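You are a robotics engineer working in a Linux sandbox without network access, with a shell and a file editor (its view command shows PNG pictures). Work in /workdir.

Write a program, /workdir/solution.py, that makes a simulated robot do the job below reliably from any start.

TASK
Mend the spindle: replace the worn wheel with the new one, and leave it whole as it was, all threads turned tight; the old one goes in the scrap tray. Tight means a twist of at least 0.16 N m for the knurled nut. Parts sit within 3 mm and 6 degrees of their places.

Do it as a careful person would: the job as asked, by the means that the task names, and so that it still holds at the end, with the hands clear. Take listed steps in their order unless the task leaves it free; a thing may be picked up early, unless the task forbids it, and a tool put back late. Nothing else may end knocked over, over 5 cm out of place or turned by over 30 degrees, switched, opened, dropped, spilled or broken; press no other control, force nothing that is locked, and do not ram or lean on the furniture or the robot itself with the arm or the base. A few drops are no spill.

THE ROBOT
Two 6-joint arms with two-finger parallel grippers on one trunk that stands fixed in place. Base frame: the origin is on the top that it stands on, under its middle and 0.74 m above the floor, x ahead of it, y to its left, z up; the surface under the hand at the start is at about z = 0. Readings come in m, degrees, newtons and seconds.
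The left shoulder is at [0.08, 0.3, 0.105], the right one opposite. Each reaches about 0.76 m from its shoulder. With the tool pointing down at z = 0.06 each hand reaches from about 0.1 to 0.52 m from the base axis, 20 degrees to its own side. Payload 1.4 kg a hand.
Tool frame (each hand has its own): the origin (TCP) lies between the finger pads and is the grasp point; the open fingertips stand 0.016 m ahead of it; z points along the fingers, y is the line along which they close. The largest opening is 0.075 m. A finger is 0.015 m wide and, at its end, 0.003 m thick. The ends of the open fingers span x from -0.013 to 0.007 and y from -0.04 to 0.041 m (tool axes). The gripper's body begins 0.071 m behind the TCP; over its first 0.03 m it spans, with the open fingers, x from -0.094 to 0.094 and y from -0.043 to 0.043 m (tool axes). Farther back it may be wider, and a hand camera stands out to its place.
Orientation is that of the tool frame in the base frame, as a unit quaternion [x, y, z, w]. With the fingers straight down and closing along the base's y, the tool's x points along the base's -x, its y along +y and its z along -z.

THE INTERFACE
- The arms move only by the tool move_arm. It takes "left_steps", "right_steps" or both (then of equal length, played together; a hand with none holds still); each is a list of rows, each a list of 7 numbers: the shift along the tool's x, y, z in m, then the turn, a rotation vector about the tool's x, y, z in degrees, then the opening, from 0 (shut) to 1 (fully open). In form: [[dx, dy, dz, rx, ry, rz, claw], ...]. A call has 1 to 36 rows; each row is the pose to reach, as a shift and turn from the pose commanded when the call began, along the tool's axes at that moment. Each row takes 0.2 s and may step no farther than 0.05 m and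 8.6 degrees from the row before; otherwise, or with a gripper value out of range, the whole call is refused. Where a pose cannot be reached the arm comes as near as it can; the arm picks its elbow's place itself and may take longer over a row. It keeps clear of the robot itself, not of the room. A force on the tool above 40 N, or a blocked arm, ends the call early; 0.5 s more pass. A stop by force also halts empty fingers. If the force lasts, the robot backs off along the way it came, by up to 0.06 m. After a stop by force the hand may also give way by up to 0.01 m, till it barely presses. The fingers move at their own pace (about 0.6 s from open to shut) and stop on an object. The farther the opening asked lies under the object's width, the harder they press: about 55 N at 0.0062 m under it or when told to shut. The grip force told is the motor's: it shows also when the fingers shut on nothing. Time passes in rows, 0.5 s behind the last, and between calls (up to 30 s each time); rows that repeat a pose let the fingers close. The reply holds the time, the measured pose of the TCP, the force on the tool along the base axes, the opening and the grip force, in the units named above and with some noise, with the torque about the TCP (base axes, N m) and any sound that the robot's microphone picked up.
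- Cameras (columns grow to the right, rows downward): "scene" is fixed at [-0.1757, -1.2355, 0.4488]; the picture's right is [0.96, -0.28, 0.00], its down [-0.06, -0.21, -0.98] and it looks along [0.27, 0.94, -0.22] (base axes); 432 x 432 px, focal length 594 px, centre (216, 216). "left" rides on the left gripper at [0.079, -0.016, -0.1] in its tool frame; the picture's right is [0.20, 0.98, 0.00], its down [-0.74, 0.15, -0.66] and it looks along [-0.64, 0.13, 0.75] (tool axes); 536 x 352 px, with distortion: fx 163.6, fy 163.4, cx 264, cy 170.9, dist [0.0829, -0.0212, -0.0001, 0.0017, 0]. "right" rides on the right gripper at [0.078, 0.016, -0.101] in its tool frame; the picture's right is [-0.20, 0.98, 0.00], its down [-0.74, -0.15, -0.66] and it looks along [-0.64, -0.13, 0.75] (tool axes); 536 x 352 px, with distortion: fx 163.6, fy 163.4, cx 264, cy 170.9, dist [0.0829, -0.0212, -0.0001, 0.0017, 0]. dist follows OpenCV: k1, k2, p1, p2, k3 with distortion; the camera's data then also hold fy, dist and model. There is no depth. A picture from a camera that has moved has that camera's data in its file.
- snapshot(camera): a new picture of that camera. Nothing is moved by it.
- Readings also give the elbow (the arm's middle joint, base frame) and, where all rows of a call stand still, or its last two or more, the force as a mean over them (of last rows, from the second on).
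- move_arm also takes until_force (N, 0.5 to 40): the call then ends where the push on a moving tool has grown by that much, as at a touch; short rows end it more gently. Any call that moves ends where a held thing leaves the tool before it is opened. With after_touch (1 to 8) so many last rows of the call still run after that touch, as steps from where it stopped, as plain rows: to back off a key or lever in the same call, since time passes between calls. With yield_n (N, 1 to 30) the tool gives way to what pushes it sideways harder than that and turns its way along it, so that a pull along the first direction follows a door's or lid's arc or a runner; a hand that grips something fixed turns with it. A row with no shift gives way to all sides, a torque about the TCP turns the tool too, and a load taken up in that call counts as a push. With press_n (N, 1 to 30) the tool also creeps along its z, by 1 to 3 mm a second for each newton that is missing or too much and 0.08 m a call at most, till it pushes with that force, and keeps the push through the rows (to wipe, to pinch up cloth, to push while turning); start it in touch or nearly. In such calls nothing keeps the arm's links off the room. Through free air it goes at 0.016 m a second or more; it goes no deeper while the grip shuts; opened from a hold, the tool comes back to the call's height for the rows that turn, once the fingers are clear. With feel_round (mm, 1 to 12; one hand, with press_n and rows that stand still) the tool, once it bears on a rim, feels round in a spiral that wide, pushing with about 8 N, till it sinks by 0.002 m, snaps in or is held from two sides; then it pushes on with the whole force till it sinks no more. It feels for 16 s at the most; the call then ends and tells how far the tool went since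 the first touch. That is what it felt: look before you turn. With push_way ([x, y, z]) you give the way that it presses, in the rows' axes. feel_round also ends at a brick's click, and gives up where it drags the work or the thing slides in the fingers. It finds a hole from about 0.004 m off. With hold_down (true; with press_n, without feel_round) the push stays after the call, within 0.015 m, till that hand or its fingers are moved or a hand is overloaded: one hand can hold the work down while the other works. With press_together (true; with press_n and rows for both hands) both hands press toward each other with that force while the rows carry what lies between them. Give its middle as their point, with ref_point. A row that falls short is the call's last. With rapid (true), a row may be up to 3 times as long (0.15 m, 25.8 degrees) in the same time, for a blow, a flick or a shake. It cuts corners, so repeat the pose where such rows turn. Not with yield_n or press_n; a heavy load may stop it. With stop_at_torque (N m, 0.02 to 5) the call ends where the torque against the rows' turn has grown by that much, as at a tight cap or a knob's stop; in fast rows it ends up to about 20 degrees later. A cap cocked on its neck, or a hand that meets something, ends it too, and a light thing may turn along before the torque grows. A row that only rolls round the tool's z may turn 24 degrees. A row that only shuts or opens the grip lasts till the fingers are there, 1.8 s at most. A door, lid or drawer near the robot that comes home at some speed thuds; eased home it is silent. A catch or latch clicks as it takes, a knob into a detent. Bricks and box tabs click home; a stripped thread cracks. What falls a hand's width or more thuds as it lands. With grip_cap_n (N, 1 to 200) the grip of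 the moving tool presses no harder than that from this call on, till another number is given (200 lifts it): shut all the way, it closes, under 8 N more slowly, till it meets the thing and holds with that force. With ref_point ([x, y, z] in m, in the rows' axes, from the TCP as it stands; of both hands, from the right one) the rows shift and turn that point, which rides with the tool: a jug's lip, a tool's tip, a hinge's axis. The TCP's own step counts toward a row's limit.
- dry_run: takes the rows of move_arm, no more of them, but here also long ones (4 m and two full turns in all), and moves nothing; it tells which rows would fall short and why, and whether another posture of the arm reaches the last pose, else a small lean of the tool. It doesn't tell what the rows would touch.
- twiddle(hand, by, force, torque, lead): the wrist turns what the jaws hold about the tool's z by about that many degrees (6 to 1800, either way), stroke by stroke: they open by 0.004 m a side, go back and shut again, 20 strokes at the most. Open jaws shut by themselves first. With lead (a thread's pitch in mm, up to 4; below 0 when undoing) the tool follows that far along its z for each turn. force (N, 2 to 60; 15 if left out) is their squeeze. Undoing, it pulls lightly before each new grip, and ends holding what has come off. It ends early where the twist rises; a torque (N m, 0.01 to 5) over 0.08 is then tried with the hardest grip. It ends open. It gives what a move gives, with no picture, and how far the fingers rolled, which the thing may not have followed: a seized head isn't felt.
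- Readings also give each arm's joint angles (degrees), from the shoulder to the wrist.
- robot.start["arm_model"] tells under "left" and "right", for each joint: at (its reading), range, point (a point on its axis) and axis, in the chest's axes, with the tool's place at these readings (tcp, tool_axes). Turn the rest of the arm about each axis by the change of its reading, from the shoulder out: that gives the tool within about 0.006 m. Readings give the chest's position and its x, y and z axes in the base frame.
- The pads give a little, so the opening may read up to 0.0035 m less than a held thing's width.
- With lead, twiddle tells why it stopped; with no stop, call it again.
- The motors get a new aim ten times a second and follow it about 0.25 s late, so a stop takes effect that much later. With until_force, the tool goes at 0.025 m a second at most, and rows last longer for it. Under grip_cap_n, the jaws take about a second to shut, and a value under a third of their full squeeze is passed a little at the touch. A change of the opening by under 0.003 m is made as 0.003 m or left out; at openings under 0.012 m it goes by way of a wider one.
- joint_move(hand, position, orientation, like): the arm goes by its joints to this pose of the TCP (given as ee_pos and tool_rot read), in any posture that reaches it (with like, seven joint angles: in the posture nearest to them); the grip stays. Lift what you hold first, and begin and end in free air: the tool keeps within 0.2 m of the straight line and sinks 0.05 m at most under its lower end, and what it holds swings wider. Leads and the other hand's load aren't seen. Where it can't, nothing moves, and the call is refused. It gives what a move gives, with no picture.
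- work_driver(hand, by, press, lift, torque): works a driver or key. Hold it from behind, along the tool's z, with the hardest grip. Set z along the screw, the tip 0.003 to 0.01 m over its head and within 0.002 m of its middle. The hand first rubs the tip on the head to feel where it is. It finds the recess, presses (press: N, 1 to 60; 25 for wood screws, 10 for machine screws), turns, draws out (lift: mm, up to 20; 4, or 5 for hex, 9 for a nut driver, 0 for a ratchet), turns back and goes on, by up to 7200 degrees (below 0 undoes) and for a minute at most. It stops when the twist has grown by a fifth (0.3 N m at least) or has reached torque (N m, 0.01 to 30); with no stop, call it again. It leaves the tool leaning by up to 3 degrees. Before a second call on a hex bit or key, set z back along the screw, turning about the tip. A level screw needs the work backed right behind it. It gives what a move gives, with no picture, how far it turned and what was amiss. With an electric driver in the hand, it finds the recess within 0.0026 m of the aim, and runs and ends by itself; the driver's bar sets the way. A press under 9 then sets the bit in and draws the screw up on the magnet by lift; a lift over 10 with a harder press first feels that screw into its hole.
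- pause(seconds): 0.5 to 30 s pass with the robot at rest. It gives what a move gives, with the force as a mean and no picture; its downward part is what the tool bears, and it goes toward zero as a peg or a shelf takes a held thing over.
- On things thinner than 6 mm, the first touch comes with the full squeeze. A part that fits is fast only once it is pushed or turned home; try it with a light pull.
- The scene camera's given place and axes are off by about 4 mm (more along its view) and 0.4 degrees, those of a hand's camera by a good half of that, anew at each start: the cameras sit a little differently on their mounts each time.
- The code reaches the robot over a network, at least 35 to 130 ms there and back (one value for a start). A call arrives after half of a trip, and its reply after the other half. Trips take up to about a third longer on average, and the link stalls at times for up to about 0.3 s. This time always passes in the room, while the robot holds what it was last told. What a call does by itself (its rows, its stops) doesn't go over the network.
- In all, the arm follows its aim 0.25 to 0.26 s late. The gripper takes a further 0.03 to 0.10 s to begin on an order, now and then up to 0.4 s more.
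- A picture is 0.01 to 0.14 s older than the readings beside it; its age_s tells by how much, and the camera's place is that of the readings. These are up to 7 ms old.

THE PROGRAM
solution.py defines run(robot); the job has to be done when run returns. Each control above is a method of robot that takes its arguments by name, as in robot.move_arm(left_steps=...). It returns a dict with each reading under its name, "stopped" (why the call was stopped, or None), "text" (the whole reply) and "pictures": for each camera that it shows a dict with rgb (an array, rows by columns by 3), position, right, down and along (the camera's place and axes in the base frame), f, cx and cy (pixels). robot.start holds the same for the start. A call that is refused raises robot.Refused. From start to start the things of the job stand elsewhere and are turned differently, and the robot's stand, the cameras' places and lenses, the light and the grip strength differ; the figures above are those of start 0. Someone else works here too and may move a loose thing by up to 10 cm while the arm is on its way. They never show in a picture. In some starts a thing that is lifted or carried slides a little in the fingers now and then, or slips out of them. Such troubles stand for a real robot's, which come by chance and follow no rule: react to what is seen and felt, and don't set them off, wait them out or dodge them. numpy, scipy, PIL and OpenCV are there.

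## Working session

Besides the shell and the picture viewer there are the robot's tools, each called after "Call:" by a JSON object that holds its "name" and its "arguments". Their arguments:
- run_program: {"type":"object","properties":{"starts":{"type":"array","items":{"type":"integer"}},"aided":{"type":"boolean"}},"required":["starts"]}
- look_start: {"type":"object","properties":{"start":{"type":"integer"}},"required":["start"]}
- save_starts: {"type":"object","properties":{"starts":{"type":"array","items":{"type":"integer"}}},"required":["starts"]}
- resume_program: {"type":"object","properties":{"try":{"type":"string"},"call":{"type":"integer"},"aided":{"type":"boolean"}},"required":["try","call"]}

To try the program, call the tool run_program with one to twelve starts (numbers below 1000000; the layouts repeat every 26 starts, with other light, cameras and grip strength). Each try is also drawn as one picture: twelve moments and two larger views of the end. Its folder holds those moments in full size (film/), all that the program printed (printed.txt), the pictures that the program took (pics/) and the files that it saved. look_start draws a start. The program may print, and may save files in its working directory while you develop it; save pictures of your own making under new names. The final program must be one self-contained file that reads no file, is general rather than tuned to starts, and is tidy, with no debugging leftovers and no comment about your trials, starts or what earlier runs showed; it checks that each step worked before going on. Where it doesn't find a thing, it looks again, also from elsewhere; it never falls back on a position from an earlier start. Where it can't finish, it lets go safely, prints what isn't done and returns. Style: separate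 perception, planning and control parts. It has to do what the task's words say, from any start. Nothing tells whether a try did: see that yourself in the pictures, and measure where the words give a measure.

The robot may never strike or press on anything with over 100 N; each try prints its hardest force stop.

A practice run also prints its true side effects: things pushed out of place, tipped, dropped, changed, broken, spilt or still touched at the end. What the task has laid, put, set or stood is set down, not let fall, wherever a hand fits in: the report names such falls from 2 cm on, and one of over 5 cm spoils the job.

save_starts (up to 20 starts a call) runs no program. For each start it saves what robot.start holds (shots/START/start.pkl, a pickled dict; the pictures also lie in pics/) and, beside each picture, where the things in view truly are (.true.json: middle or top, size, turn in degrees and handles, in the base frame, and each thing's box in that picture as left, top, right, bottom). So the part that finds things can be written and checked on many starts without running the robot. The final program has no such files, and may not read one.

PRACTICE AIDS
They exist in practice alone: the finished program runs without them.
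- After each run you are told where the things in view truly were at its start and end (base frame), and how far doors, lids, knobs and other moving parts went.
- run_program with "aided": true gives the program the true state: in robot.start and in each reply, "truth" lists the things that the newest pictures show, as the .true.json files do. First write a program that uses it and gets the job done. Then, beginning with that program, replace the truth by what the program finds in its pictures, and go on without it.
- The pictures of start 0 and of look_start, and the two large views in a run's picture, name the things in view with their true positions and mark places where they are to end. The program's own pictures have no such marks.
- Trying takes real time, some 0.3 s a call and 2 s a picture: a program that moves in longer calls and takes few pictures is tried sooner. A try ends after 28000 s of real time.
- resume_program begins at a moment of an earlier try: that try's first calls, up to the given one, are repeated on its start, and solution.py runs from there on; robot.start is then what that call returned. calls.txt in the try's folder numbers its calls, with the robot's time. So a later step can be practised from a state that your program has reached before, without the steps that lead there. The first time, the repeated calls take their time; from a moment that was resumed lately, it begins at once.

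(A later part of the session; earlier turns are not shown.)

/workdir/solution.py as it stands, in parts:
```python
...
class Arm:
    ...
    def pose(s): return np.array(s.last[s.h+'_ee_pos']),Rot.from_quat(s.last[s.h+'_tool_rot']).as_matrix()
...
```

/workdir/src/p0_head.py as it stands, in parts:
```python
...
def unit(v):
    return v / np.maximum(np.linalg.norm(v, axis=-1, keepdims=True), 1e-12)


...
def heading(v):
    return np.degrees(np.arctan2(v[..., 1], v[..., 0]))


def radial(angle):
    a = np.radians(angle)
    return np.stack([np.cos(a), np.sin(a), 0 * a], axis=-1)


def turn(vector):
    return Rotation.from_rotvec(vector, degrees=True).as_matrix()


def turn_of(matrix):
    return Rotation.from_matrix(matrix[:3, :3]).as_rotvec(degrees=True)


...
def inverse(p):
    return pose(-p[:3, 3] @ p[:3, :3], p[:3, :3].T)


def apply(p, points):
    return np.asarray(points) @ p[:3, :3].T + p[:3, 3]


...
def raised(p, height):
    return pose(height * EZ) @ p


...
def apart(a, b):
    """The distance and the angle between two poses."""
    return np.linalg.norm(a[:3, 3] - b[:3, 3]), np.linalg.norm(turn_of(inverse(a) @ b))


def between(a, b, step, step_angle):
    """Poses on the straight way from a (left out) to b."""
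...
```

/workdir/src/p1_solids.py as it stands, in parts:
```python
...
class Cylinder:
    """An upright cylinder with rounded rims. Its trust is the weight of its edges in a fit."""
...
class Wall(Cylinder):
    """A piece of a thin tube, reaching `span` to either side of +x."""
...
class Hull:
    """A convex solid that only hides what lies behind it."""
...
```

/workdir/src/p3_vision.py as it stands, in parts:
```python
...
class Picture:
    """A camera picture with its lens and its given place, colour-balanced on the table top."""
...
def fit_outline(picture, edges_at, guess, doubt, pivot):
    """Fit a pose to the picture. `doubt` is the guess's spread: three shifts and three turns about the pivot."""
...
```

```bash
cd /workdir; cat > src/p2_things.py <<'E'
# The spindle's frame lies on the table under the shaft; the guard is open toward its -x.
SHAFT_TOP = 0.136
PIN_TOP = 0.082
PINS = ((0.0163, 0.05), (0.0163, -0.05))
HOUSING = [
    Box("housing", 0.060, 0.070, -0.01, 0.0625, 0.002),
    Box("housing", 0.062, 0.092, 0.0, 0.006, 0.0005, trust=0.6),
    Cylinder("steel", 0.018, 0.06, 0.074, trust=0),
    Cylinder("steel", 0.005, 0.06, SHAFT_TOP, trust=0),
    *(Cylinder("steel", 0.004, 0.06, PIN_TOP, at=pin, trust=0) for pin in PINS),
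]

# A part's frame lies in the middle of its foot. `seat` is the foot's height on the spindle. The pads take the
# part where it is `width` wide, `pad` over its foot, with the tool leaning by one of `tilts`.
Part = namedtuple("Part", "name solids radius height seat width pad tilts")

GUARD = Part("guard", [
    Cylinder("orange", 0.039, 0.0812, 0.0838, 0.0003),
    Wall("orange", 0.0386, 0.0364, -0.001, 0.082, 122.3),
    Cylinder("dark", 0.013, 0.089, 0.105, 0.0015, trust=0.5),
    *(Cylinder("orange", 0.009, 0.0, 0.0138, 0.0005, at=pin) for pin in PINS),
], 0.062, 0.105, 0.064, 0.026, 0.096, (25, 30, 35))
NUT = Part("nut", [Cylinder("brass", 0.0168, 0.0, 0.013, 0.001)], 0.017, 0.013, 0.120, 0.034, 0.010, (12, 17, 22))
FLANGE = Part("flange", [
    Cylinder("steel", 0.0188, 0.0, 0.0037, 0.0005),
    Cylinder("steel", 0.012, 0.0037, 0.014, 0.0005),
], 0.019, 0.014, 0.106, 0.024, 0.0135, (17, 22, 27))
WORN_WHEEL = Part("worn wheel", [Cylinder("dark", 0.027, 0.0, 0.032, 0.0015, trust=0.3)],
                  0.027, 0.032, 0.074, 0.054, 0.016, (20, 26, 32))
NEW_WHEEL = Part("new wheel", [
    Cylinder("red", 0.027, 0.0, 0.032, 0.0015),
    Cylinder("white", 0.0125, 0.0318, 0.032),
], 0.027, 0.032, 0.074, 0.054, 0.016, (20, 26, 32, 14))

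TRAY = [Box("yellow", 0.075, 0.055, 0.0, 0.03, 0.002)]
TRAY_FLOOR = 0.004

# The leaflet's frame lies in the middle of its front foot edge; the sheet leans back toward +x.
LEAFLET_TOP = np.array([0.134, 0.0, 0.265])
LEAFLET_HALF = 0.21
LEAFLET = [Hull([np.add(corner, side * LEAFLET_HALF * EY) for side in (-1, 1)
                 for corner in ((0, 0, -0.001), LEAFLET_TOP, (0.193, 0, -0.001))])]

# The gripper, in the tool's frame.
FULL_OPENING = 0.075
PAD = np.array([-0.001, 0.0, 0.008])
# Straight stretches of the open fingers' outline as the hand cameras see it (mm), and their outer side along y.
FINGER_EDGES = (
    ((6.3, -41.2, 13), (6.2, -43.0, 3), -1), ((2.4, 43.2, 13), (2.2, 45.2, 3), 1),
    ((7.4, -42.9, -8), (7.4, -55.7, -40), -1), ((1.9, 47.8, -8), (2.0, 61.1, -40), 1),
    ((-21.2, -39.0, 3), (-55.0, -41.4, -35), 1), ((-21.8, 38.3, 3), (-55.6, 40.6, -35), -1),
)


def gripper_solids(opening):
    finger = [(x, y, 0.017) for x in (0.007, -0.004) for y in (-0.001, 0.003)]
    finger += [(x, y, -0.07) for x in (0.007, -0.08) for y in (-0.001, 0.026)] + [(0.007, 0.026, -0.045)]
    fingers = [Hull([(x, side * (opening / 2 + y), z) for x, y, z in finger]) for side in (-1, 1)]
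    return fingers + [Hull([(x, y, z) for x in (-0.095, 0.007) for y in (-0.05, 0.05) for z in (-0.062, -0.2)])]


def gripper_balls(opening, camera):
    """Balls (x, y, z, radius) that cover the gripper and its camera."""
    finger = ((0.001, 0.001, 0.013, 0.003), (-0.003, 0.003, 0.0, 0.006), (-0.022, 0.004, -0.012, 0.008),
              (0.0, 0.007, -0.018, 0.008), (-0.005, 0.012, -0.042, 0.014), (-0.04, 0.01, -0.04, 0.014),
              (-0.008, 0.012, -0.066, 0.016), (-0.045, 0.012, -0.07, 0.016), (-0.08, 0.012, -0.07, 0.016))
    balls = [(x, side * (opening / 2 + y), z, r) for x, y, z, r in finger for side in (-1, 1)]
    balls += [(-0.008, 0, -0.075, 0.014), (-0.08, 0, -0.075, 0.014), (-0.044, 0, -0.1, 0.04),
              (-0.044, 0, -0.14, 0.032), (-0.044, 0, -0.17, 0.036), (*camera, 0.024),
              (0.045, 0.7 * camera[1], -0.115, 0.014), (0.012, 0.3 * camera[1], -0.125, 0.014)]
    return np.array(balls)


def part_balls(part):
    """Balls (x, y, z, radius) that cover a part."""
    if part is GUARD:
        balls = [(0, 0, 0.045, 0.045)] + [(*pin, 0.009, 0.011) for pin in PINS]
        return np.array(balls + [(*(0.031 * out[:2]), z, 0.012)
                                 for out in radial(np.arange(0, 360, 45)) for z in (0.01, 0.076)])
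    size = part.height / 2
    return np.array([(*((part.radius - 0.8 * size) * out[:2]), size, size) for out in radial(np.arange(0, 360, 45))])


E
cat > src/p5_plan.py <<'E'
# ======================================================================================
# Planning
# ======================================================================================

TOOL_DOWN = np.diag([-1.0, 1.0, -1.0])


def tool_axes(yaw, tilt):
    """The fingers point down and lean by `tilt` toward the heading `yaw`; the camera is behind them."""
    return turn(yaw * EZ) @ turn(-tilt * EY) @ TOOL_DOWN


def grasp_on(part, yaw, tilt):
    """The tool's pose in a part's frame."""
    axes = tool_axes(yaw, tilt)
    return pose(part.pad * EZ - axes @ PAD, axes)


class Arm:
    """Kinematics of one arm. Its joints: heading, shoulder, elbow, wrist pitch, wrist yaw, roll."""

    SHOULDER_OUT, UPPER, FORE, WRIST = 0.02, 0.264, np.array([0.245, 0.0, 0.06]), 0.074
    TOOL = pose((0.166, 0, -0.044), turn(90 * EY))

    def __init__(self, model, chest):
        self.base = np.add(chest, [*model["point"][0][:2], model["point"][1][2]])
        ranges = np.delete(np.array(model["range"], float), 2, axis=0)
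        ranges[0] = np.abs(ranges[0]).min() * np.array([-1, 1])
        ranges[4] -= 90
        self.low, self.high = ranges.T

    def heading_to(self, point):
        return heading(point - self.base)

    def distance_to(self, point):
        return np.linalg.norm((point - self.base)[..., :2], axis=-1)

    def joints(self, tool):
        """The joint angles for a tool pose, or None if the arm is too short."""
        wrist = tool @ inverse(self.TOOL)
        azimuth = self.heading_to(wrist[:3, 3])
        pitch, yaw, roll = Rotation.from_matrix(turn(-azimuth * EZ) @ wrist[:3, :3]).as_euler("YZX", degrees=True)
        out = self.distance_to(wrist[:3, 3]) - self.SHOULDER_OUT - self.WRIST * np.cos(np.radians(pitch))
        up = wrist[2, 3] - self.base[2] + self.WRIST * np.sin(np.radians(pitch))
        span, fore = np.hypot(out, up), np.linalg.norm(self.FORE)
        if not 0.05 < span < self.UPPER + fore:
            return None
        at_shoulder = np.arccos((self.UPPER ** 2 + span ** 2 - fore ** 2) / (2 * self.UPPER * span))
        at_elbow = np.arccos((self.UPPER ** 2 + fore ** 2 - span ** 2) / (2 * self.UPPER * fore))
        shoulder = np.degrees(np.arctan2(out, up) - at_shoulder)
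        elbow = np.degrees(np.pi - at_elbow + np.arctan2(self.FORE[2], self.FORE[0]))
        return np.array([azimuth, shoulder, elbow, pitch + 90 - shoulder - elbow, yaw, roll])

    def slack(self, joints):
        """How far the nearest joint is from its limit, or the elbow from being stretched."""
        if joints is None:
            return -99.0
        return min(np.min(joints - self.low), np.min(self.high - joints), (joints[2] - 22) / 4)

    def chain(self, joints):
        """For rows of joint angles: the tool poses, and balls that cover the links from the wrist back."""
        def about(axis, angles):
            return turn(np.outer(angles, axis))

        q = np.atleast_2d(joints).T
        upper = about(EZ, q[0]) @ about(EY, q[1])
        fore = upper @ about(EY, q[2] - 90)
        link = fore @ about(EY, q[3])
        shoulder = self.base + self.SHOULDER_OUT * radial(q[0])
        elbow = shoulder + self.UPPER * upper[..., 2]
        knuckle = elbow + fore @ self.FORE
        wrist = np.tile(np.eye(4), (len(knuckle), 1, 1))
        wrist[:, :3, 3] = knuckle + self.WRIST * link[..., 0]
        wrist[:, :3, :3] = link @ about(EZ, q[4]) @ about(EX, q[5])
        centres = [wrist[:, :3, 3] + 0.05 * link[..., 2]]
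        centres += [knuckle + s * (elbow - knuckle) for s in np.arange(5) / 5]
        centres += [elbow + s * (shoulder - elbow) for s in np.arange(7) / 6]
        balls = np.stack(centres, axis=1)
        return wrist @ self.TOOL, np.concatenate([balls, np.full((*balls.shape[:2], 1), 0.042)], axis=2)

    def tool(self, joints):
        return self.chain(joints)[0][0]

    def posture(self, azimuth, reach, height, tilt):
        return self.joints(pose((self.base + reach * radial(azimuth)) * [1, 1, 0] + height * EZ,
                                tool_axes(azimuth, tilt)))

    def balls(self, joints, on_tool):
        """For rows of joint angles: the balls that ride on the tool, and those of the links."""
        tools, links = self.chain(joints)
        moved = np.tile(on_tool, (len(tools), 1, 1))
        moved[..., :3] = np.einsum("nij,kj->nki", tools[:, :3, :3], on_tool[:, :3]) + tools[:, None, :3, 3]
        return moved, links


def outside(excess):
    """The signed distance from a box-like shape, given how far a point exceeds it along each axis."""
    return np.linalg.norm(np.maximum(excess, 0), axis=-1) + np.minimum(excess.max(-1), 0)


def from_box(points, place, box):
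    return outside(np.abs(apply(inverse(place), points) - box.centre) - box.half)


def from_post(points, foot, radius, top):
    across = np.linalg.norm(points[..., :2] - foot[:2], axis=-1)
    return outside(np.stack([across - radius, points[..., 2] - top], axis=-1))


def from_balls(points, balls):
    return np.min(np.linalg.norm(points[..., None, :] - balls[..., None, :, :3], axis=-1) - balls[..., None, :, 3], -1)


def from_trunk(points):
    """The trunk is a round foot with a mast that leans back."""
    mast = unit(np.array([-0.3, 0.0, 1.0]))
    off_mast = np.linalg.norm(np.cross(points - 0.06 * EZ, mast), axis=-1) - 0.03
    return np.minimum(from_post(points, np.zeros(2), 0.052, 0.08), off_mast)


class Bench:
    """What is known of the things on the table."""

    def __init__(self, bases):
        self.bases = bases
        self.spindle = self.leaflet = self.tray = None
        self.stack = [WORN_WHEEL, FLANGE, NUT, GUARD]
        self.loose = {}

    def seat_of(self, part):
        return raised(self.spindle, part.seat)

    def place_of(self, part):
        return self.seat_of(part) if part in self.stack else self.loose.get(part.name, (part, None))[1]

    def distance(self, points, skip=None):
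        """How far points are from the nearest thing other than the table and the part `skip`."""
        gaps = [from_trunk(points)] + [from_post(points, base, 0.05, 0.14) for base in self.bases]
        if self.spindle is not None:
            gaps += [from_box(points, self.spindle, box) for box in HOUSING[:2]]
            gaps += [from_post(points, apply(self.spindle, post.centre), post.radius, post.high)
                     for post in HOUSING[3:]]
        if self.leaflet is not None:
            planes = LEAFLET[0].planes
            gaps.append(np.max(apply(inverse(self.leaflet), points) @ planes[:, :3].T + planes[:, 3], axis=-1))
        if self.tray is not None and skip is not TRAY:
            gaps.append(from_box(points, self.tray, TRAY[0]))
        for part, place in [(part, self.seat_of(part)) for part in self.stack] + list(self.loose.values()):
            if part is not skip:
                local = apply(inverse(place), points)
                gaps += [from_post(local, solid.centre, solid.radius, solid.high) for solid in part.solids]
        return np.min(gaps, axis=0)


def shortest_route(start, goal, stopovers, is_free):
    """Joint angles from start to goal with at most two stopovers, or None."""
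    nodes = [start, goal] + stopovers
    cost = np.linalg.norm((np.array(nodes)[:, None] - nodes) * [1, 1.5, 1.5, 0.7, 0.7, 0.4], axis=2) + 5
    inner = range(2, len(nodes))
    routes = [(0, 1)] + [(0, a, 1) for a in inner] + [(0, a, b, 1) for a in inner for b in inner if a != b]
    known = {}

    def leg_free(a, b):
        if (a, b) not in known:
            known[a, b] = is_free(joint_steps(nodes[a], nodes[b], 2.5))
        return known[a, b]

    for route in sorted(routes, key=lambda r: cost[r[:-1], r[1:]].sum()):
        legs = list(zip(route, route[1:]))
        if all(leg_free(*leg) for leg in legs[-1:] + legs):
            return [nodes[k] for k in route]
    return None


def joint_steps(a, b, step):
    return np.linspace(a, b, int(np.abs(b - a).max() / step) + 2)[1:]


E
cat > src/p6_hand.py <<'E'
# ======================================================================================
# Control
# ======================================================================================


class Trouble(Exception):
    """A step did not work out."""


class Lost(Trouble):
    """The part is no longer in the fingers."""


class Hand:
    """One arm with its gripper and camera.

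    The joints read a little differently from where they truly are. `offset` is that difference as the
    camera last showed it; `now` and all targets are true poses, `read` and `aim` are in the robot's terms.
    """

    def __init__(self, robot, side, bench):
        self.robot, self.side, self.bench = robot, side, bench
        self.arm = Arm(robot.start["arm_model"][side], robot.start["chest position"])
        self.reply = robot.start
        self.aim = self.read
        self.offset = np.zeros(6)
        self.opening = FULL_OPENING
        self.mount = inverse(self.read) @ Picture(robot.start["pictures"][side]).given
        self.part = self.held = self.other = None

    @property
    def read(self):
        return pose(self.reply[self.side + "_ee_pos"],
                    Rotation.from_quat(self.reply[self.side + "_tool_rot"]).as_matrix())

    @property
    def width(self):
        return self.reply[self.side + "_width"]

    @property
    def joints(self):
        return self.solve(self.read) + self.offset

    @property
    def now(self):
        return self.arm.tool(self.joints)

    @property
    def camera(self):
        return self.now @ self.mount

    def solve(self, tool):
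        joints = self.arm.joints(tool)
        if joints is None:
            raise Trouble(f"a pose is out of the {self.side} arm's reach")
        return joints

    def anchor(self, place, seen):
        """Correct the joint offsets by a thing whose place is known and that the camera sees at `seen`."""
        self.offset = self.solve(place @ inverse(self.mount @ seen)) - self.solve(self.read)

    def slack(self, tool):
        joints = self.arm.joints(tool)
        return self.arm.slack(None if joints is None else joints - self.offset)

    def tool_balls(self, opening=None, part=None, held=None):
        balls = gripper_balls(opening or max(self.opening, self.width), self.mount[:3, 3])
        if part is None:
            return balls
        load = part_balls(part)
        return np.vstack([balls, np.column_stack([apply(held, load[:, :3]), load[:, 3]])])

    def clearance(self, joints, on_tool, skip=None, floor=0.0):
        """For rows of joint angles: the smallest gap between this arm and anything else."""
        tool, links = self.arm.balls(joints, on_tool)
        other = np.concatenate(self.other.arm.balls(self.other.joints, self.other.tool_balls()), axis=1)[0]
        balls = np.concatenate([tool, links[:, :9]], axis=1)
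        points = balls[..., :3]
        gaps = np.min([self.bench.distance(points, skip), from_balls(points, other) - 0.02, points[..., 2] - floor], 0)
        own = from_balls(tool[..., :3], links[:, 5:]) - tool[..., 3]
        return np.minimum((gaps - balls[..., 3]).min(1), own.min(1))

    def send(self, aims, **options):
        """Move through poses in the robot's terms. False if it stopped short."""
        for first in range(0, len(aims), 36):
            ways = [inverse(self.aim) @ aim for aim in aims[first:first + 36]]
            rows = [[*way[:3, 3].tolist(), *turn_of(way).tolist(), float(self.opening / FULL_OPENING)] for way in ways]
            self.reply = self.robot.move_arm(**{self.side + "_steps": rows}, **options)
            self.aim = aims[first:first + 36][-1]
            distance, angle = apart(self.aim, self.read)
            if self.reply["stopped"] or distance > 0.02 or angle > 6:
                note("STOP", self.side, self.reply["stopped"], distance, angle)  #dbg
                self.aim = self.read
                return False
        return True

    def follow(self, path, rest=0, **options):
        """Move through true joint angles, then stand for `rest` rows."""
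        path = np.clip(np.array(path) - self.offset, self.arm.low + 0.7, self.arm.high - 0.7)
        aims = [self.aim]
        for aim in self.arm.chain(path)[0]:
            aims += between(aims[-1], aim, 0.048, 8.4)
        return self.send(aims[1:] + aims[-1:] * rest, **options)

    def move(self, target, speed=0.06, rest=1, **options):
        """Move straight to a pose."""
        path = [self.solve(step) for step in between(self.now, target, speed * 0.2, 6)]
        return self.follow(path, rest, **options)

    def settle(self, target, within_mm=0.6):
        """Work against the joints' friction until the readings are at the pose."""
        goal = np.clip(self.solve(target) - self.offset, self.arm.low + 1.5, self.arm.high - 1.5)
        for _ in range(4):
            distance, angle = apart(self.arm.tool(goal), self.read)
            note("   settle", round(distance * 1e3, 1), round(angle, 1), (self.solve(self.aim) - self.solve(self.read)).round(2))  #dbg
            if distance < within_mm / 1000 and angle < 0.8:
                return
            lead = self.solve(self.aim) - self.solve(self.read)
            miss = goal - self.solve(self.read)
            lead = np.where((lead * miss < 0) & (np.abs(miss) > 0.04), 0.1 * np.sign(miss), lead)
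            self.follow([goal + self.offset + np.clip(lead + 0.3 * miss, -1, 1)], rest=1)

    def travel(self, target, rest=1):
        """Go to a pose or to joint angles by a way that keeps clear of everything."""
        goal = self.solve(target) if np.ndim(target) == 2 else target
        for _ in range(2):
            route = self.route_to(goal)
            path = np.concatenate([joint_steps(a, b, 0.5) for a, b in zip(route, route[1:])])
            if self.follow(self.paced(path), rest):
                return
            self.check_hold()
        raise Trouble(f"the {self.side} arm was stopped on its way")

    def paced(self, path):
        """Thin a dense path out to one entry a row, easing in and out."""
        tools = self.arm.chain(path)[0]
        turns = Rotation.from_matrix(tools[:, :3, :3])
        steps = np.maximum(np.linalg.norm(np.diff(tools[:, :3, 3], axis=0), axis=1) / 0.03,
                           np.degrees((turns[:-1].inv() * turns[1:]).magnitude()) / 7) if len(path) > 1 else []
        rows = np.concatenate([[0], np.cumsum(steps)])
        speeds = np.array([0.3, 0.7] + [1] * max(0, int(np.ceil(rows[-1])) - 2) + [0.7, 0.3])
        return path[np.minimum(np.searchsorted(rows, np.cumsum(speeds) / speeds.sum() * rows[-1]), len(path) - 1)]

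    def route_to(self, goal):
        start, on_tool = self.joints, self.tool_balls(None, self.part, self.held)
        ends = self.clearance([start, goal], on_tool)
        stopovers = [self.arm.joints(raised(self.arm.tool(end), lift))
                     for end in (start, goal) for lift in (0.03, 0.06, 0.1, 0.15)]
        for share in np.linspace(0, 1, 4):
            middle = start + share * (goal - start)
            for reach, height, tilt in STOPOVERS:
                stopovers.append(self.arm.posture(middle[0], reach, height, tilt))
                stopovers.append(np.concatenate([stopovers[-1][:4], middle[4:]]))
        stopovers = [joints for joints in stopovers if joints is not None and self.arm.slack(joints - self.offset) > 1]
        for margin in (0.025, 0.012):
            def is_free(path):
                eased = [gap - 0.002 + 0.001 * np.abs(path - end).max(1) for gap, end in zip(ends, (start, goal))]
                return np.all(self.clearance(path, on_tool) >= np.minimum(margin, np.minimum(*eased)))

            route = shortest_route(start, goal, stopovers, is_free)
            if route:
                note("  route", self.side, len(route), margin, ends.round(3), goal.round())  #dbg
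                return route
        raise Trouble(f"the {self.side} arm finds no free way")

    def set_opening(self, opening, **options):
        self.opening = min(opening, FULL_OPENING)
        self.send([self.aim], **options)

    def grips(self, part):
        return -0.005 < self.width - part.width < 0.003

    def check_hold(self):
        if self.part is not None and self.width < self.part.width - 0.008:
            name, self.part = self.part.name, None
            raise Lost(f"the {name} slipped out of the fingers")

    def look(self):
        return Picture(self.robot.snapshot(camera=self.side)["pictures"][self.side])


E
sed -i 's/^TOOL_DOWN = .*/&\n# Postures that a way may pass: the reach from the arm'"'"'s base, the height and the tilt of the tool.\nSTOPOVERS = ((0.2, 0.13, 10), (0.2, 0.21, 20), (0.3, 0.16, 20), (0.28, 0.23, 25), (0.22, 0.29, 35), (0.33, 0.31, 42))/' src/p5_plan.py
cat > src/dev.py <<'E'
import pickle as _pk, time as _tm, traceback as _tb
np.set_printoptions(precision=4, suppress=True, linewidth=200)
_LOG, _TXT, _FITS, _ST = [], [], [], {"n": 0, "t": 0, "truth": {}}
def note(*a): _TXT.append(f"[{_ST['n']} {_ST['t']:.0f}s] " + " ".join(str(x) for x in a))
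def fmt(T): return f"{(T[:3,3]*1e3).round(1)} z{np.degrees(T[:2,2]).round(1)} yaw {heading(T[:3,0]):.1f}"
def tru(n):
    t = [v for k, v in _ST["truth"].items() if n in k]
    return (t[0].get("centre"), t[0].get("yaw"), t[0].get("tilt")) if t else None
_STD = {h+k for h in ('left_','right_') for k in ('ee_pos','tool_rot','wrist_force','wrist_torque','width','gripper_force','joint angles','elbow','mean force')} | {'text','clock','truth','pictures','chest position','chest axes','stopped','taken',"left joints allow a turn about the tool's z of","right joints allow a turn about the tool's z of"}
class _Rec:
    def __init__(s, r):
        s._r = r; s.start = r.start; s.Refused = r.Refused; s._see(r.start); _LOG.append(dict(n=0, name="start", kw={}, r=r.start))
    def _see(s, r):
        for t in r.get("truth", []): _ST["truth"][t["name"]] = t
        for c, p in r.get("pictures", {}).items(): p["id"] = (_ST["n"], c)
    def __getattr__(s, name):
        def call(**kw):
            r = getattr(s._r, name)(**kw); _ST["n"] += 1; _ST["t"] = r.get("clock", _ST["t"]); s._see(r)
            _LOG.append(dict(n=_ST["n"], name=name, kw=kw, r=r))
            ex = [l for l in r["text"].split("\n") if l.split(":")[0] not in _STD]
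            if ex: note("EXTRA", ex)
            return r
        return call
_pi = Picture.__init__
def _pinit(s, d): _pi(s, d); s.id = d.get("id")
Picture.__init__ = _pinit
_fm = fit_model
def _ser(solids): return [(type(s).__name__, dict(s.__dict__)) for s in solids]
def fit_model(picture, solids, guess, doubt, pivot=(0, 0, 0), screens=()):
    f = _fm(picture, solids, guess, doubt, pivot, screens)
    _FITS.append(dict(id=picture.id, solids=_ser(solids), guess=guess, doubt=doubt, pivot=pivot, screens=[(_ser(a), b) for a, b in screens], fit=tuple(f)))
    return f
_run = run
def run(robot):
    t0 = _tm.time()
    try: _run(_Rec(robot))
    except Exception:
        note(_tb.format_exc()); print(_tb.format_exc()[-400:])
    finally:
        note("real", round(_tm.time() - t0))
        open("notes.txt", "w").write("\n".join(_TXT) + "\n"); _pk.dump(dict(log=_LOG, fits=_FITS), open("log.pkl", "wb"))
E
cat > src/x1.py <<'E'
def finger_outline(seen):
    starts, ends, sides = (np.repeat(np.array(column, float), 16, axis=0) for column in zip(*FINGER_EDGES))
    points = (starts + np.tile(np.linspace(0, 1, 16), len(FINGER_EDGES))[:, None] * (ends - starts)) / 1000
    return Outline(points, unit(ends - starts), np.outer(sides, EY), np.full(len(points), "dark"), np.ones(len(points)))
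def shifted(solids, h, trust=1):
    import copy
    out = [copy.copy(s) for s in solids]
    for s in out: s.low += h; s.high += h; s.trust *= trust
    return out
def fix(hand, doubt=(.003, 1.5), skip=None):
    b = hand.bench; pic = hand.look(); solids = list(HOUSING)
    for p in b.stack: solids += shifted(p.solids, p.seat, p is not skip)
    scr = [(gripper_solids(hand.width), inverse(hand.mount))]
    if hand.part:
        g = fit_model(pic, hand.part.solids, inverse(hand.mount) @ hand.held, [.002] * 3 + [3] * 3, hand.part.pad * EZ, scr)
        hand.held = hand.mount @ g.seen; scr.append((hand.part.solids, g.seen))
    f = fit_model(pic, solids, inverse(hand.camera) @ b.spindle, [doubt[0]] * 3 + [doubt[1]] * 3, apply(inverse(b.spindle), hand.now[:3, 3]), scr)
    was = hand.now
    if f.support > .35: hand.anchor(b.spindle, f.seen)
    note("fix", round(f.support, 2), f.count, "d", ((hand.now - was)[:3, 3] * 1e3).round(1), turn_of(hand.now @ inverse(was)).round(1), "off", hand.offset.round(1), "F", hand.reply[hand.side + "_wrist_force"])
    if hand.part: note("  held", round(g.support, 2), g.count, fmt(hand.held), "at", fmt(inverse(b.spindle) @ hand.now @ hand.held), tru(hand.part.name))
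    return pic
def run(robot):
    b = Bench([]); L, R = hands = [Hand(robot, s, b) for s in ("left", "right")]; L.other, R.other = R, L; b.bases = [h.arm.base for h in hands]
    def tp(n): c, y, _ = tru(n); return pose([c[0], c[1], 0], turn(EZ * (y + 90)))
    b.spindle = tp("guard"); b.leaflet = tp("leaflet") @ pose([-.0965, 0, 0]); b.tray = tp("scrap tray") @ pose(axes=turn(90 * EZ)); b.loose["new wheel"] = (NEW_WHEEL, tp("new wheel"))
    for h in hands:
        f = fit_outline(Picture(robot.start["pictures"][h.side]), finger_outline, inverse(h.mount), [.003] * 3 + [.25] * 3, h.mount[:3, 3]); h.mount = inverse(f.seen); note("mount", f.support, h.mount[:3, 3])
        h.move(pose(h.now[:3, 3] * [1, 1, 0] + [-.02, 0, .22], tool_axes(h.joints[0], 25)), .15)
        h.travel(h.arm.posture(20 * np.sign(h.arm.base[1]), .2, .21, 20))
    h = min(hands, key=lambda h: h.arm.distance_to(b.spindle[:3, 3])); az = h.arm.heading_to(b.spindle[:3, 3])
    def park(part):
        tilt = part.tilts[0]; best = None
        for a in np.arange(-100, 100, 5):
            for r in np.arange(.16, .42, .02):
                p = h.arm.base * [1, 1, 0] + r * radial(a)
                if abs(p[1] - b.spindle[1, 3]) > .43 or p[0] > .38 or p[0] < .08: continue
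                T = pose(p) @ grasp_on(part, a, tilt); q = h.arm.joints(T)
                if h.arm.slack(q) < 5: continue
                sc = min(.06, b.distance(p + .01 * EZ) - part.radius) + min(.03, h.clearance(q, h.tool_balls(.06), floor=-.03)[0]) - .02 * abs(r - .28)
                if best is None or sc > best[0]: best = sc, T
        T = best[1]; note("park", best[0], fmt(T))
        h.travel(raised(T, .04)); h.move(raised(T, .012))
        for z in np.arange(.009, -.02, -.003):
            h.follow([h.solve(raised(T, z))]); lag = h.read[2, 3] - h.aim[2, 3]
            if lag > .0045: break
        note("down", z, lag, h.reply[h.side + "_wrist_force"])
        b.loose[part.name] = (part, h.now @ h.held); h.part = None; h.set_opening(part.width + .02); h.look(); note(fmt(b.loose[part.name][1]), tru(part.name))
        h.move(raised(h.now, .04)); pic = h.look()
        f = fit_model(pic, part.solids, inverse(h.camera) @ b.loose[part.name][1], [.004] * 3 + [3] * 3, screens=[(gripper_solids(h.width), inverse(h.mount))]); note("table", f.support, f.count, fmt(h.camera @ f.seen))
    def take(part):
        G = b.seat_of(part) @ grasp_on(part, az, part.tilts[0]); h.opening = min(.075, part.width + .025)
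        h.travel(raised(G, .04 if part is not WORN_WHEEL else .06)); fix(h, (.008, 3)); h.opening = min(.075, part.width + .014); h.move(G); fix(h); h.settle(G)
        h.set_opening(0); note("grip", part.name, h.width); return G
    def lift(part):
        h.part = part; h.held = inverse(h.now) @ b.seat_of(part); b.stack.remove(part); fix(h)
        h.move(raised(h.now, SHAFT_TOP + .012 - part.seat), .04); fix(h)
    take(GUARD); lift(GUARD); park(GUARD)
    def at(yaw, rise): return raised(b.seat_of(NUT), rise) @ grasp_on(NUT, az + yaw, 12)
    h.opening = .055; h.travel(at(0, .03)); fix(h, (.008, 3)); rise = 0; h.move(at(0, 0)); fix(h); yaw = 0
    for k in range(36):
        h.follow([h.solve(at(y, rise)) for y in np.arange(yaw - 7.5, -61, -7.5)], 1)
        if k % 3 == 0: fix(h, skip=NUT); note("nut", k, tru("nut"))
        h.set_opening(0); w = h.width; ok = h.follow([h.solve(at(y, rise + (y + 60) / 360 * .0015)) for y in np.arange(-52.5, 61, 7.5)]); yaw = 60; rise += .0005
        F = h.reply[h.side + "_wrist_force"]; Tq = h.reply[h.side + "_wrist_torque"]; d = 0
        if k > 9:
            z = h.read[2, 3]; h.follow([h.solve(at(60, rise + .008))], 1); d = h.read[2, 3] - z
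        note("stroke", k, ok, w, F, Tq, "pull", round(d * 1e3, 1), h.reply[h.side + "_wrist_force"])
        if d > .0045: break
        if k > 9: h.follow([h.solve(at(60, rise))])
        h.set_opening(.05)
    h.part = NUT; h.held = inverse(grasp_on(NUT, 0, 12)); b.stack.remove(NUT); fix(h)
    h.move(at(0, .028), .03); fix(h); park(NUT)
    take(FLANGE); lift(FLANGE); park(FLANGE)
    take(WORN_WHEEL); lift(WORN_WHEEL); park(WORN_WHEEL)
    for y, t in ((0, 15), (50, 35), (-40, 35)):
        h.travel(pose(b.spindle[:3, 3] + .165 * EZ, tool_axes(az + y, t))); fix(h, (.008, 3))
E
cat src/p0* src/p1* src/p2* src/p3* src/p5* src/p6* src/x1.py src/dev.py > solution.py; python3 - <<'E'
import pickle
from solution import *
st=pickle.load(open('shots/0/start.pkl','rb'))
class R: start=st
for s in('left','right'):
    h=Hand(R,s,None);print(h.joints,st[s+'_joint angles'],apart(h.now,h.read))
    q=np.array([20,10,100,50,20,40.]);print(h.arm.joints(h.arm.tool(q)))
print([h.arm.posture(0,*s).round() for s in STOPOVERS])
E
```

```text
[-0.4395 25.2298 73.9505 81.62   -0.2353 -0.4378] [0.4, 25.3, 0.0, 73.7, 81.8, 89.8, 0.4] (np.float64(1.6243534171511178e-16), np.float64(2.0263938699089624e-14))
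[ 20.  10. 100.  50.  20.  40.]
[-15.3574   3.3272 100.8468  76.3586   0.2112 -15.1292] [-15.3, 3.5, 0.0, 100.7, 76.5, 89.8, -15.2] (np.float64(1.3877787807814457e-16), np.float64(1.8159148161687812e-14))
[ 20.  10. 100.  50.  20.  40.]
[array([  0., -15., 116.,  70.,   0.,   0.]), array([  0., -21., 101.,  79.,   0.,   0.]), array([ 0., -2., 99., 63.,  0.,  0.]), array([ 0., -7., 88., 74.,  0.,  0.]), array([  0., -21.,  85.,  81.,   0.,   0.]), array([ 0., -5., 72., 71.,  0.,  0.])]
```

Call:
{"name": "run_program", "arguments": {"starts": [1,6,13,20], "aided": true}}

```text
start 1: the program ran to its end; ended at 336 s after 186 calls; force stops 0; side effects: none; picture: runs/007_start1/film.png
truly, at the start (base frame, m): new wheel middle [0.294, -0.287, 0.016], turned -103.0 degrees; wheel flange middle [0.2, -0.07, 0.113], turned -90.0 degrees; wheel guard middle [0.2, -0.07, 0.117], turned -90.0 degrees; worn wheel middle [0.2, -0.07, 0.09], turned -90.0 degrees; scrap top [0.197, 0.185, 0.004], turned -101.0 degrees; scrap tray middle [0.197, 0.185, 0.015], turned -101.0 degrees; leaflet middle [0.419, -0.002, 0.133], turned -90.0 degrees; die spring middle [0.245, -0.665, 0.015], turned -90.0 degrees; guide pillar middle [0.099, -0.595, 0.053], turned -90.0 degrees; die bush middle [0.18, -0.65, 0.011], turned -90.0 degrees
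truly, at the end (base frame, m): new wheel middle [0.294, -0.287, 0.016], turned -103.0 degrees; wheel flange middle [0.381, -0.331, 0.007], turned -154.0 degrees; wheel guard middle [0.257, -0.495, 0.053], turned 167.0 degrees; knurled nut middle [0.345, -0.407, 0.007], turned -126.0 degrees; worn wheel middle [0.1, -0.498, 0.016], turned 133.0 degrees; scrap top [0.197, 0.185, 0.004], turned -101.0 degrees; leaflet middle [0.419, -0.002, 0.133], turned -90.0 degrees; scrap tray middle [0.197, 0.185, 0.015], turned -101.0 degrees; tumbler lid middle [0.22, 0.665, 0.011], turned -90.0 degrees

start 6: the program ran to its end; ended at 340 s after 197 calls; force stops 0; side effects: none; picture: runs/007_start6/film.png
truly, at the start (base frame, m): new wheel middle [0.026, -0.131, 0.016], turned -56.0 degrees; wheel flange middle [0.2, 0.03, 0.113], turned -90.0 degrees; wheel guard middle [0.2, 0.03, 0.117], turned -90.0 degrees; knurled nut middle [0.2, 0.03, 0.127], turned -90.0 degrees; worn wheel middle [0.2, 0.03, 0.09], turned -90.0 degrees; scrap tray middle [0.241, 0.243, 0.015], turned -49.0 degrees; leaflet middle [0.487, -0.104, 0.133], turned -98.0 degrees; guide pillar middle [0.099, -0.495, 0.053], turned -90.0 degrees; die spring middle [0.245, -0.565, 0.015], turned -90.0 degrees; die bush middle [0.18, -0.55, 0.011], turned -90.0 degrees; guide pillar middle [0.051, -0.495, 0.053], turned -90.0 degrees; white tool block middle [0.075, -0.57, 0.013], turned -90.0 degrees; lid knob middle [0.15, 0.62, 0.01], turned -90.0 degrees
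truly, at the end (base frame, m): new wheel middle [0.026, -0.131, 0.016], turned -56.0 degrees; wheel flange middle [0.342, 0.109, 0.007], turned -63.0 degrees; wheel guard middle [0.303, 0.447, 0.053], turned 2.0 degrees; knurled nut middle [0.385, 0.306, 0.007], turned 23.0 degrees; worn wheel middle [0.383, 0.188, 0.016], turned -48.0 degrees; guide pillar middle [0.099, -0.495, 0.053], turned -90.0 degrees; scrap tray middle [0.241, 0.243, 0.015], turned -49.0 degrees; die spring middle [0.245, -0.565, 0.015], turned -90.0 degrees; die bush middle [0.18, -0.55, 0.011], turned -90.0 degrees; guide pillar middle [0.051, -0.495, 0.053], turned -90.0 degrees; punch middle [0.099, -0.54, 0.034], turned -90.0 degrees; punch middle [0.051, -0.54, 0.034], turned -90.0 degrees; leaflet middle [0.487, -0.104, 0.133], turned -98.0 degrees; white tool block middle [0.075, -0.57, 0.013], turned -90.0 degrees

start 13: the program ran to its end; ended at 326 s after 190 calls; force stops 0; side effects: none; picture: runs/007_start13/film.png
truly, at the start (base frame, m): new wheel middle [0.249, -0.339, 0.016], turned -159.0 degrees; wheel flange middle [0.2, -0.17, 0.113], turned -90.0 degrees; wheel guard middle [0.2, -0.17, 0.117], turned -90.0 degrees; worn wheel middle [0.2, -0.17, 0.09], turned -90.0 degrees; scrap top [0.176, 0.129, 0.004], turned -78.0 degrees; leaflet middle [0.484, -0.078, 0.133], turned -88.0 degrees; lid knob middle [0.15, 0.42, 0.01], turned -90.0 degrees; scrap tray middle [0.176, 0.129, 0.015], turned -78.0 degrees; tumbler lid middle [0.22, 0.565, 0.011], turned -90.0 degrees
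truly, at the end (base frame, m): new wheel middle [0.249, -0.339, 0.016], turned -159.0 degrees; wheel flange middle [0.281, -0.472, 0.007], turned -166.0 degrees; wheel guard middle [0.068, -0.586, 0.053], turned 142.0 degrees; knurled nut middle [0.209, -0.543, 0.007], turned -142.0 degrees; worn wheel middle [0.364, -0.396, 0.016], turned -148.0 degrees; lid knob middle [0.15, 0.42, 0.01], turned -90.0 degrees; tumbler lid middle [0.22, 0.565, 0.011], turned -90.0 degrees; leaflet middle [0.484, -0.078, 0.133], turned -88.0 degrees; scrap tray middle [0.176, 0.129, 0.015], turned -78.0 degrees

start 20: the program ran to its end; ended at 336 s after 197 calls; force stops 0; side effects: none; picture: runs/007_start20/film.png
truly, at the start (base frame, m): new wheel middle [0.212, -0.169, 0.016], turned 125.0 degrees; wheel flange middle [0.2, -0.02, 0.113], turned -90.0 degrees; wheel guard middle [0.2, -0.02, 0.117], turned -90.0 degrees; knurled nut middle [0.2, -0.02, 0.127], turned -90.0 degrees; worn wheel middle [0.2, -0.02, 0.09], turned -90.0 degrees; scrap tray middle [0.194, 0.172, 0.015], turned -112.0 degrees; leaflet middle [0.472, 0.097, 0.133], turned -76.0 degrees; die spring middle [0.245, -0.615, 0.015], turned -90.0 degrees; die bush middle [0.18, -0.6, 0.011], turned -90.0 degrees; guide pillar middle [0.099, -0.545, 0.053], turned -90.0 degrees; punch middle [0.099, -0.59, 0.034], turned -90.0 degrees; guide pillar middle [0.051, -0.545, 0.053], turned -90.0 degrees; tumbler lid middle [0.22, 0.715, 0.011], turned -90.0 degrees
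truly, at the end (base frame, m): new wheel middle [0.212, -0.169, 0.016], turned 125.0 degrees; wheel flange middle [0.321, -0.208, 0.007], turned -134.0 degrees; wheel guard middle [0.296, -0.441, 0.053], turned 177.0 degrees; knurled nut middle [0.337, -0.303, 0.007], turned -107.0 degrees; worn wheel middle [0.338, -0.107, 0.016], turned -118.0 degrees; scrap top [0.194, 0.172, 0.004], turned -112.0 degrees; scrap tray middle [0.194, 0.172, 0.015], turned -112.0 degrees; leaflet middle [0.472, 0.097, 0.133], turned -76.0 degrees; tumbler lid middle [0.22, 0.715, 0.011], turned -90.0 degrees
```

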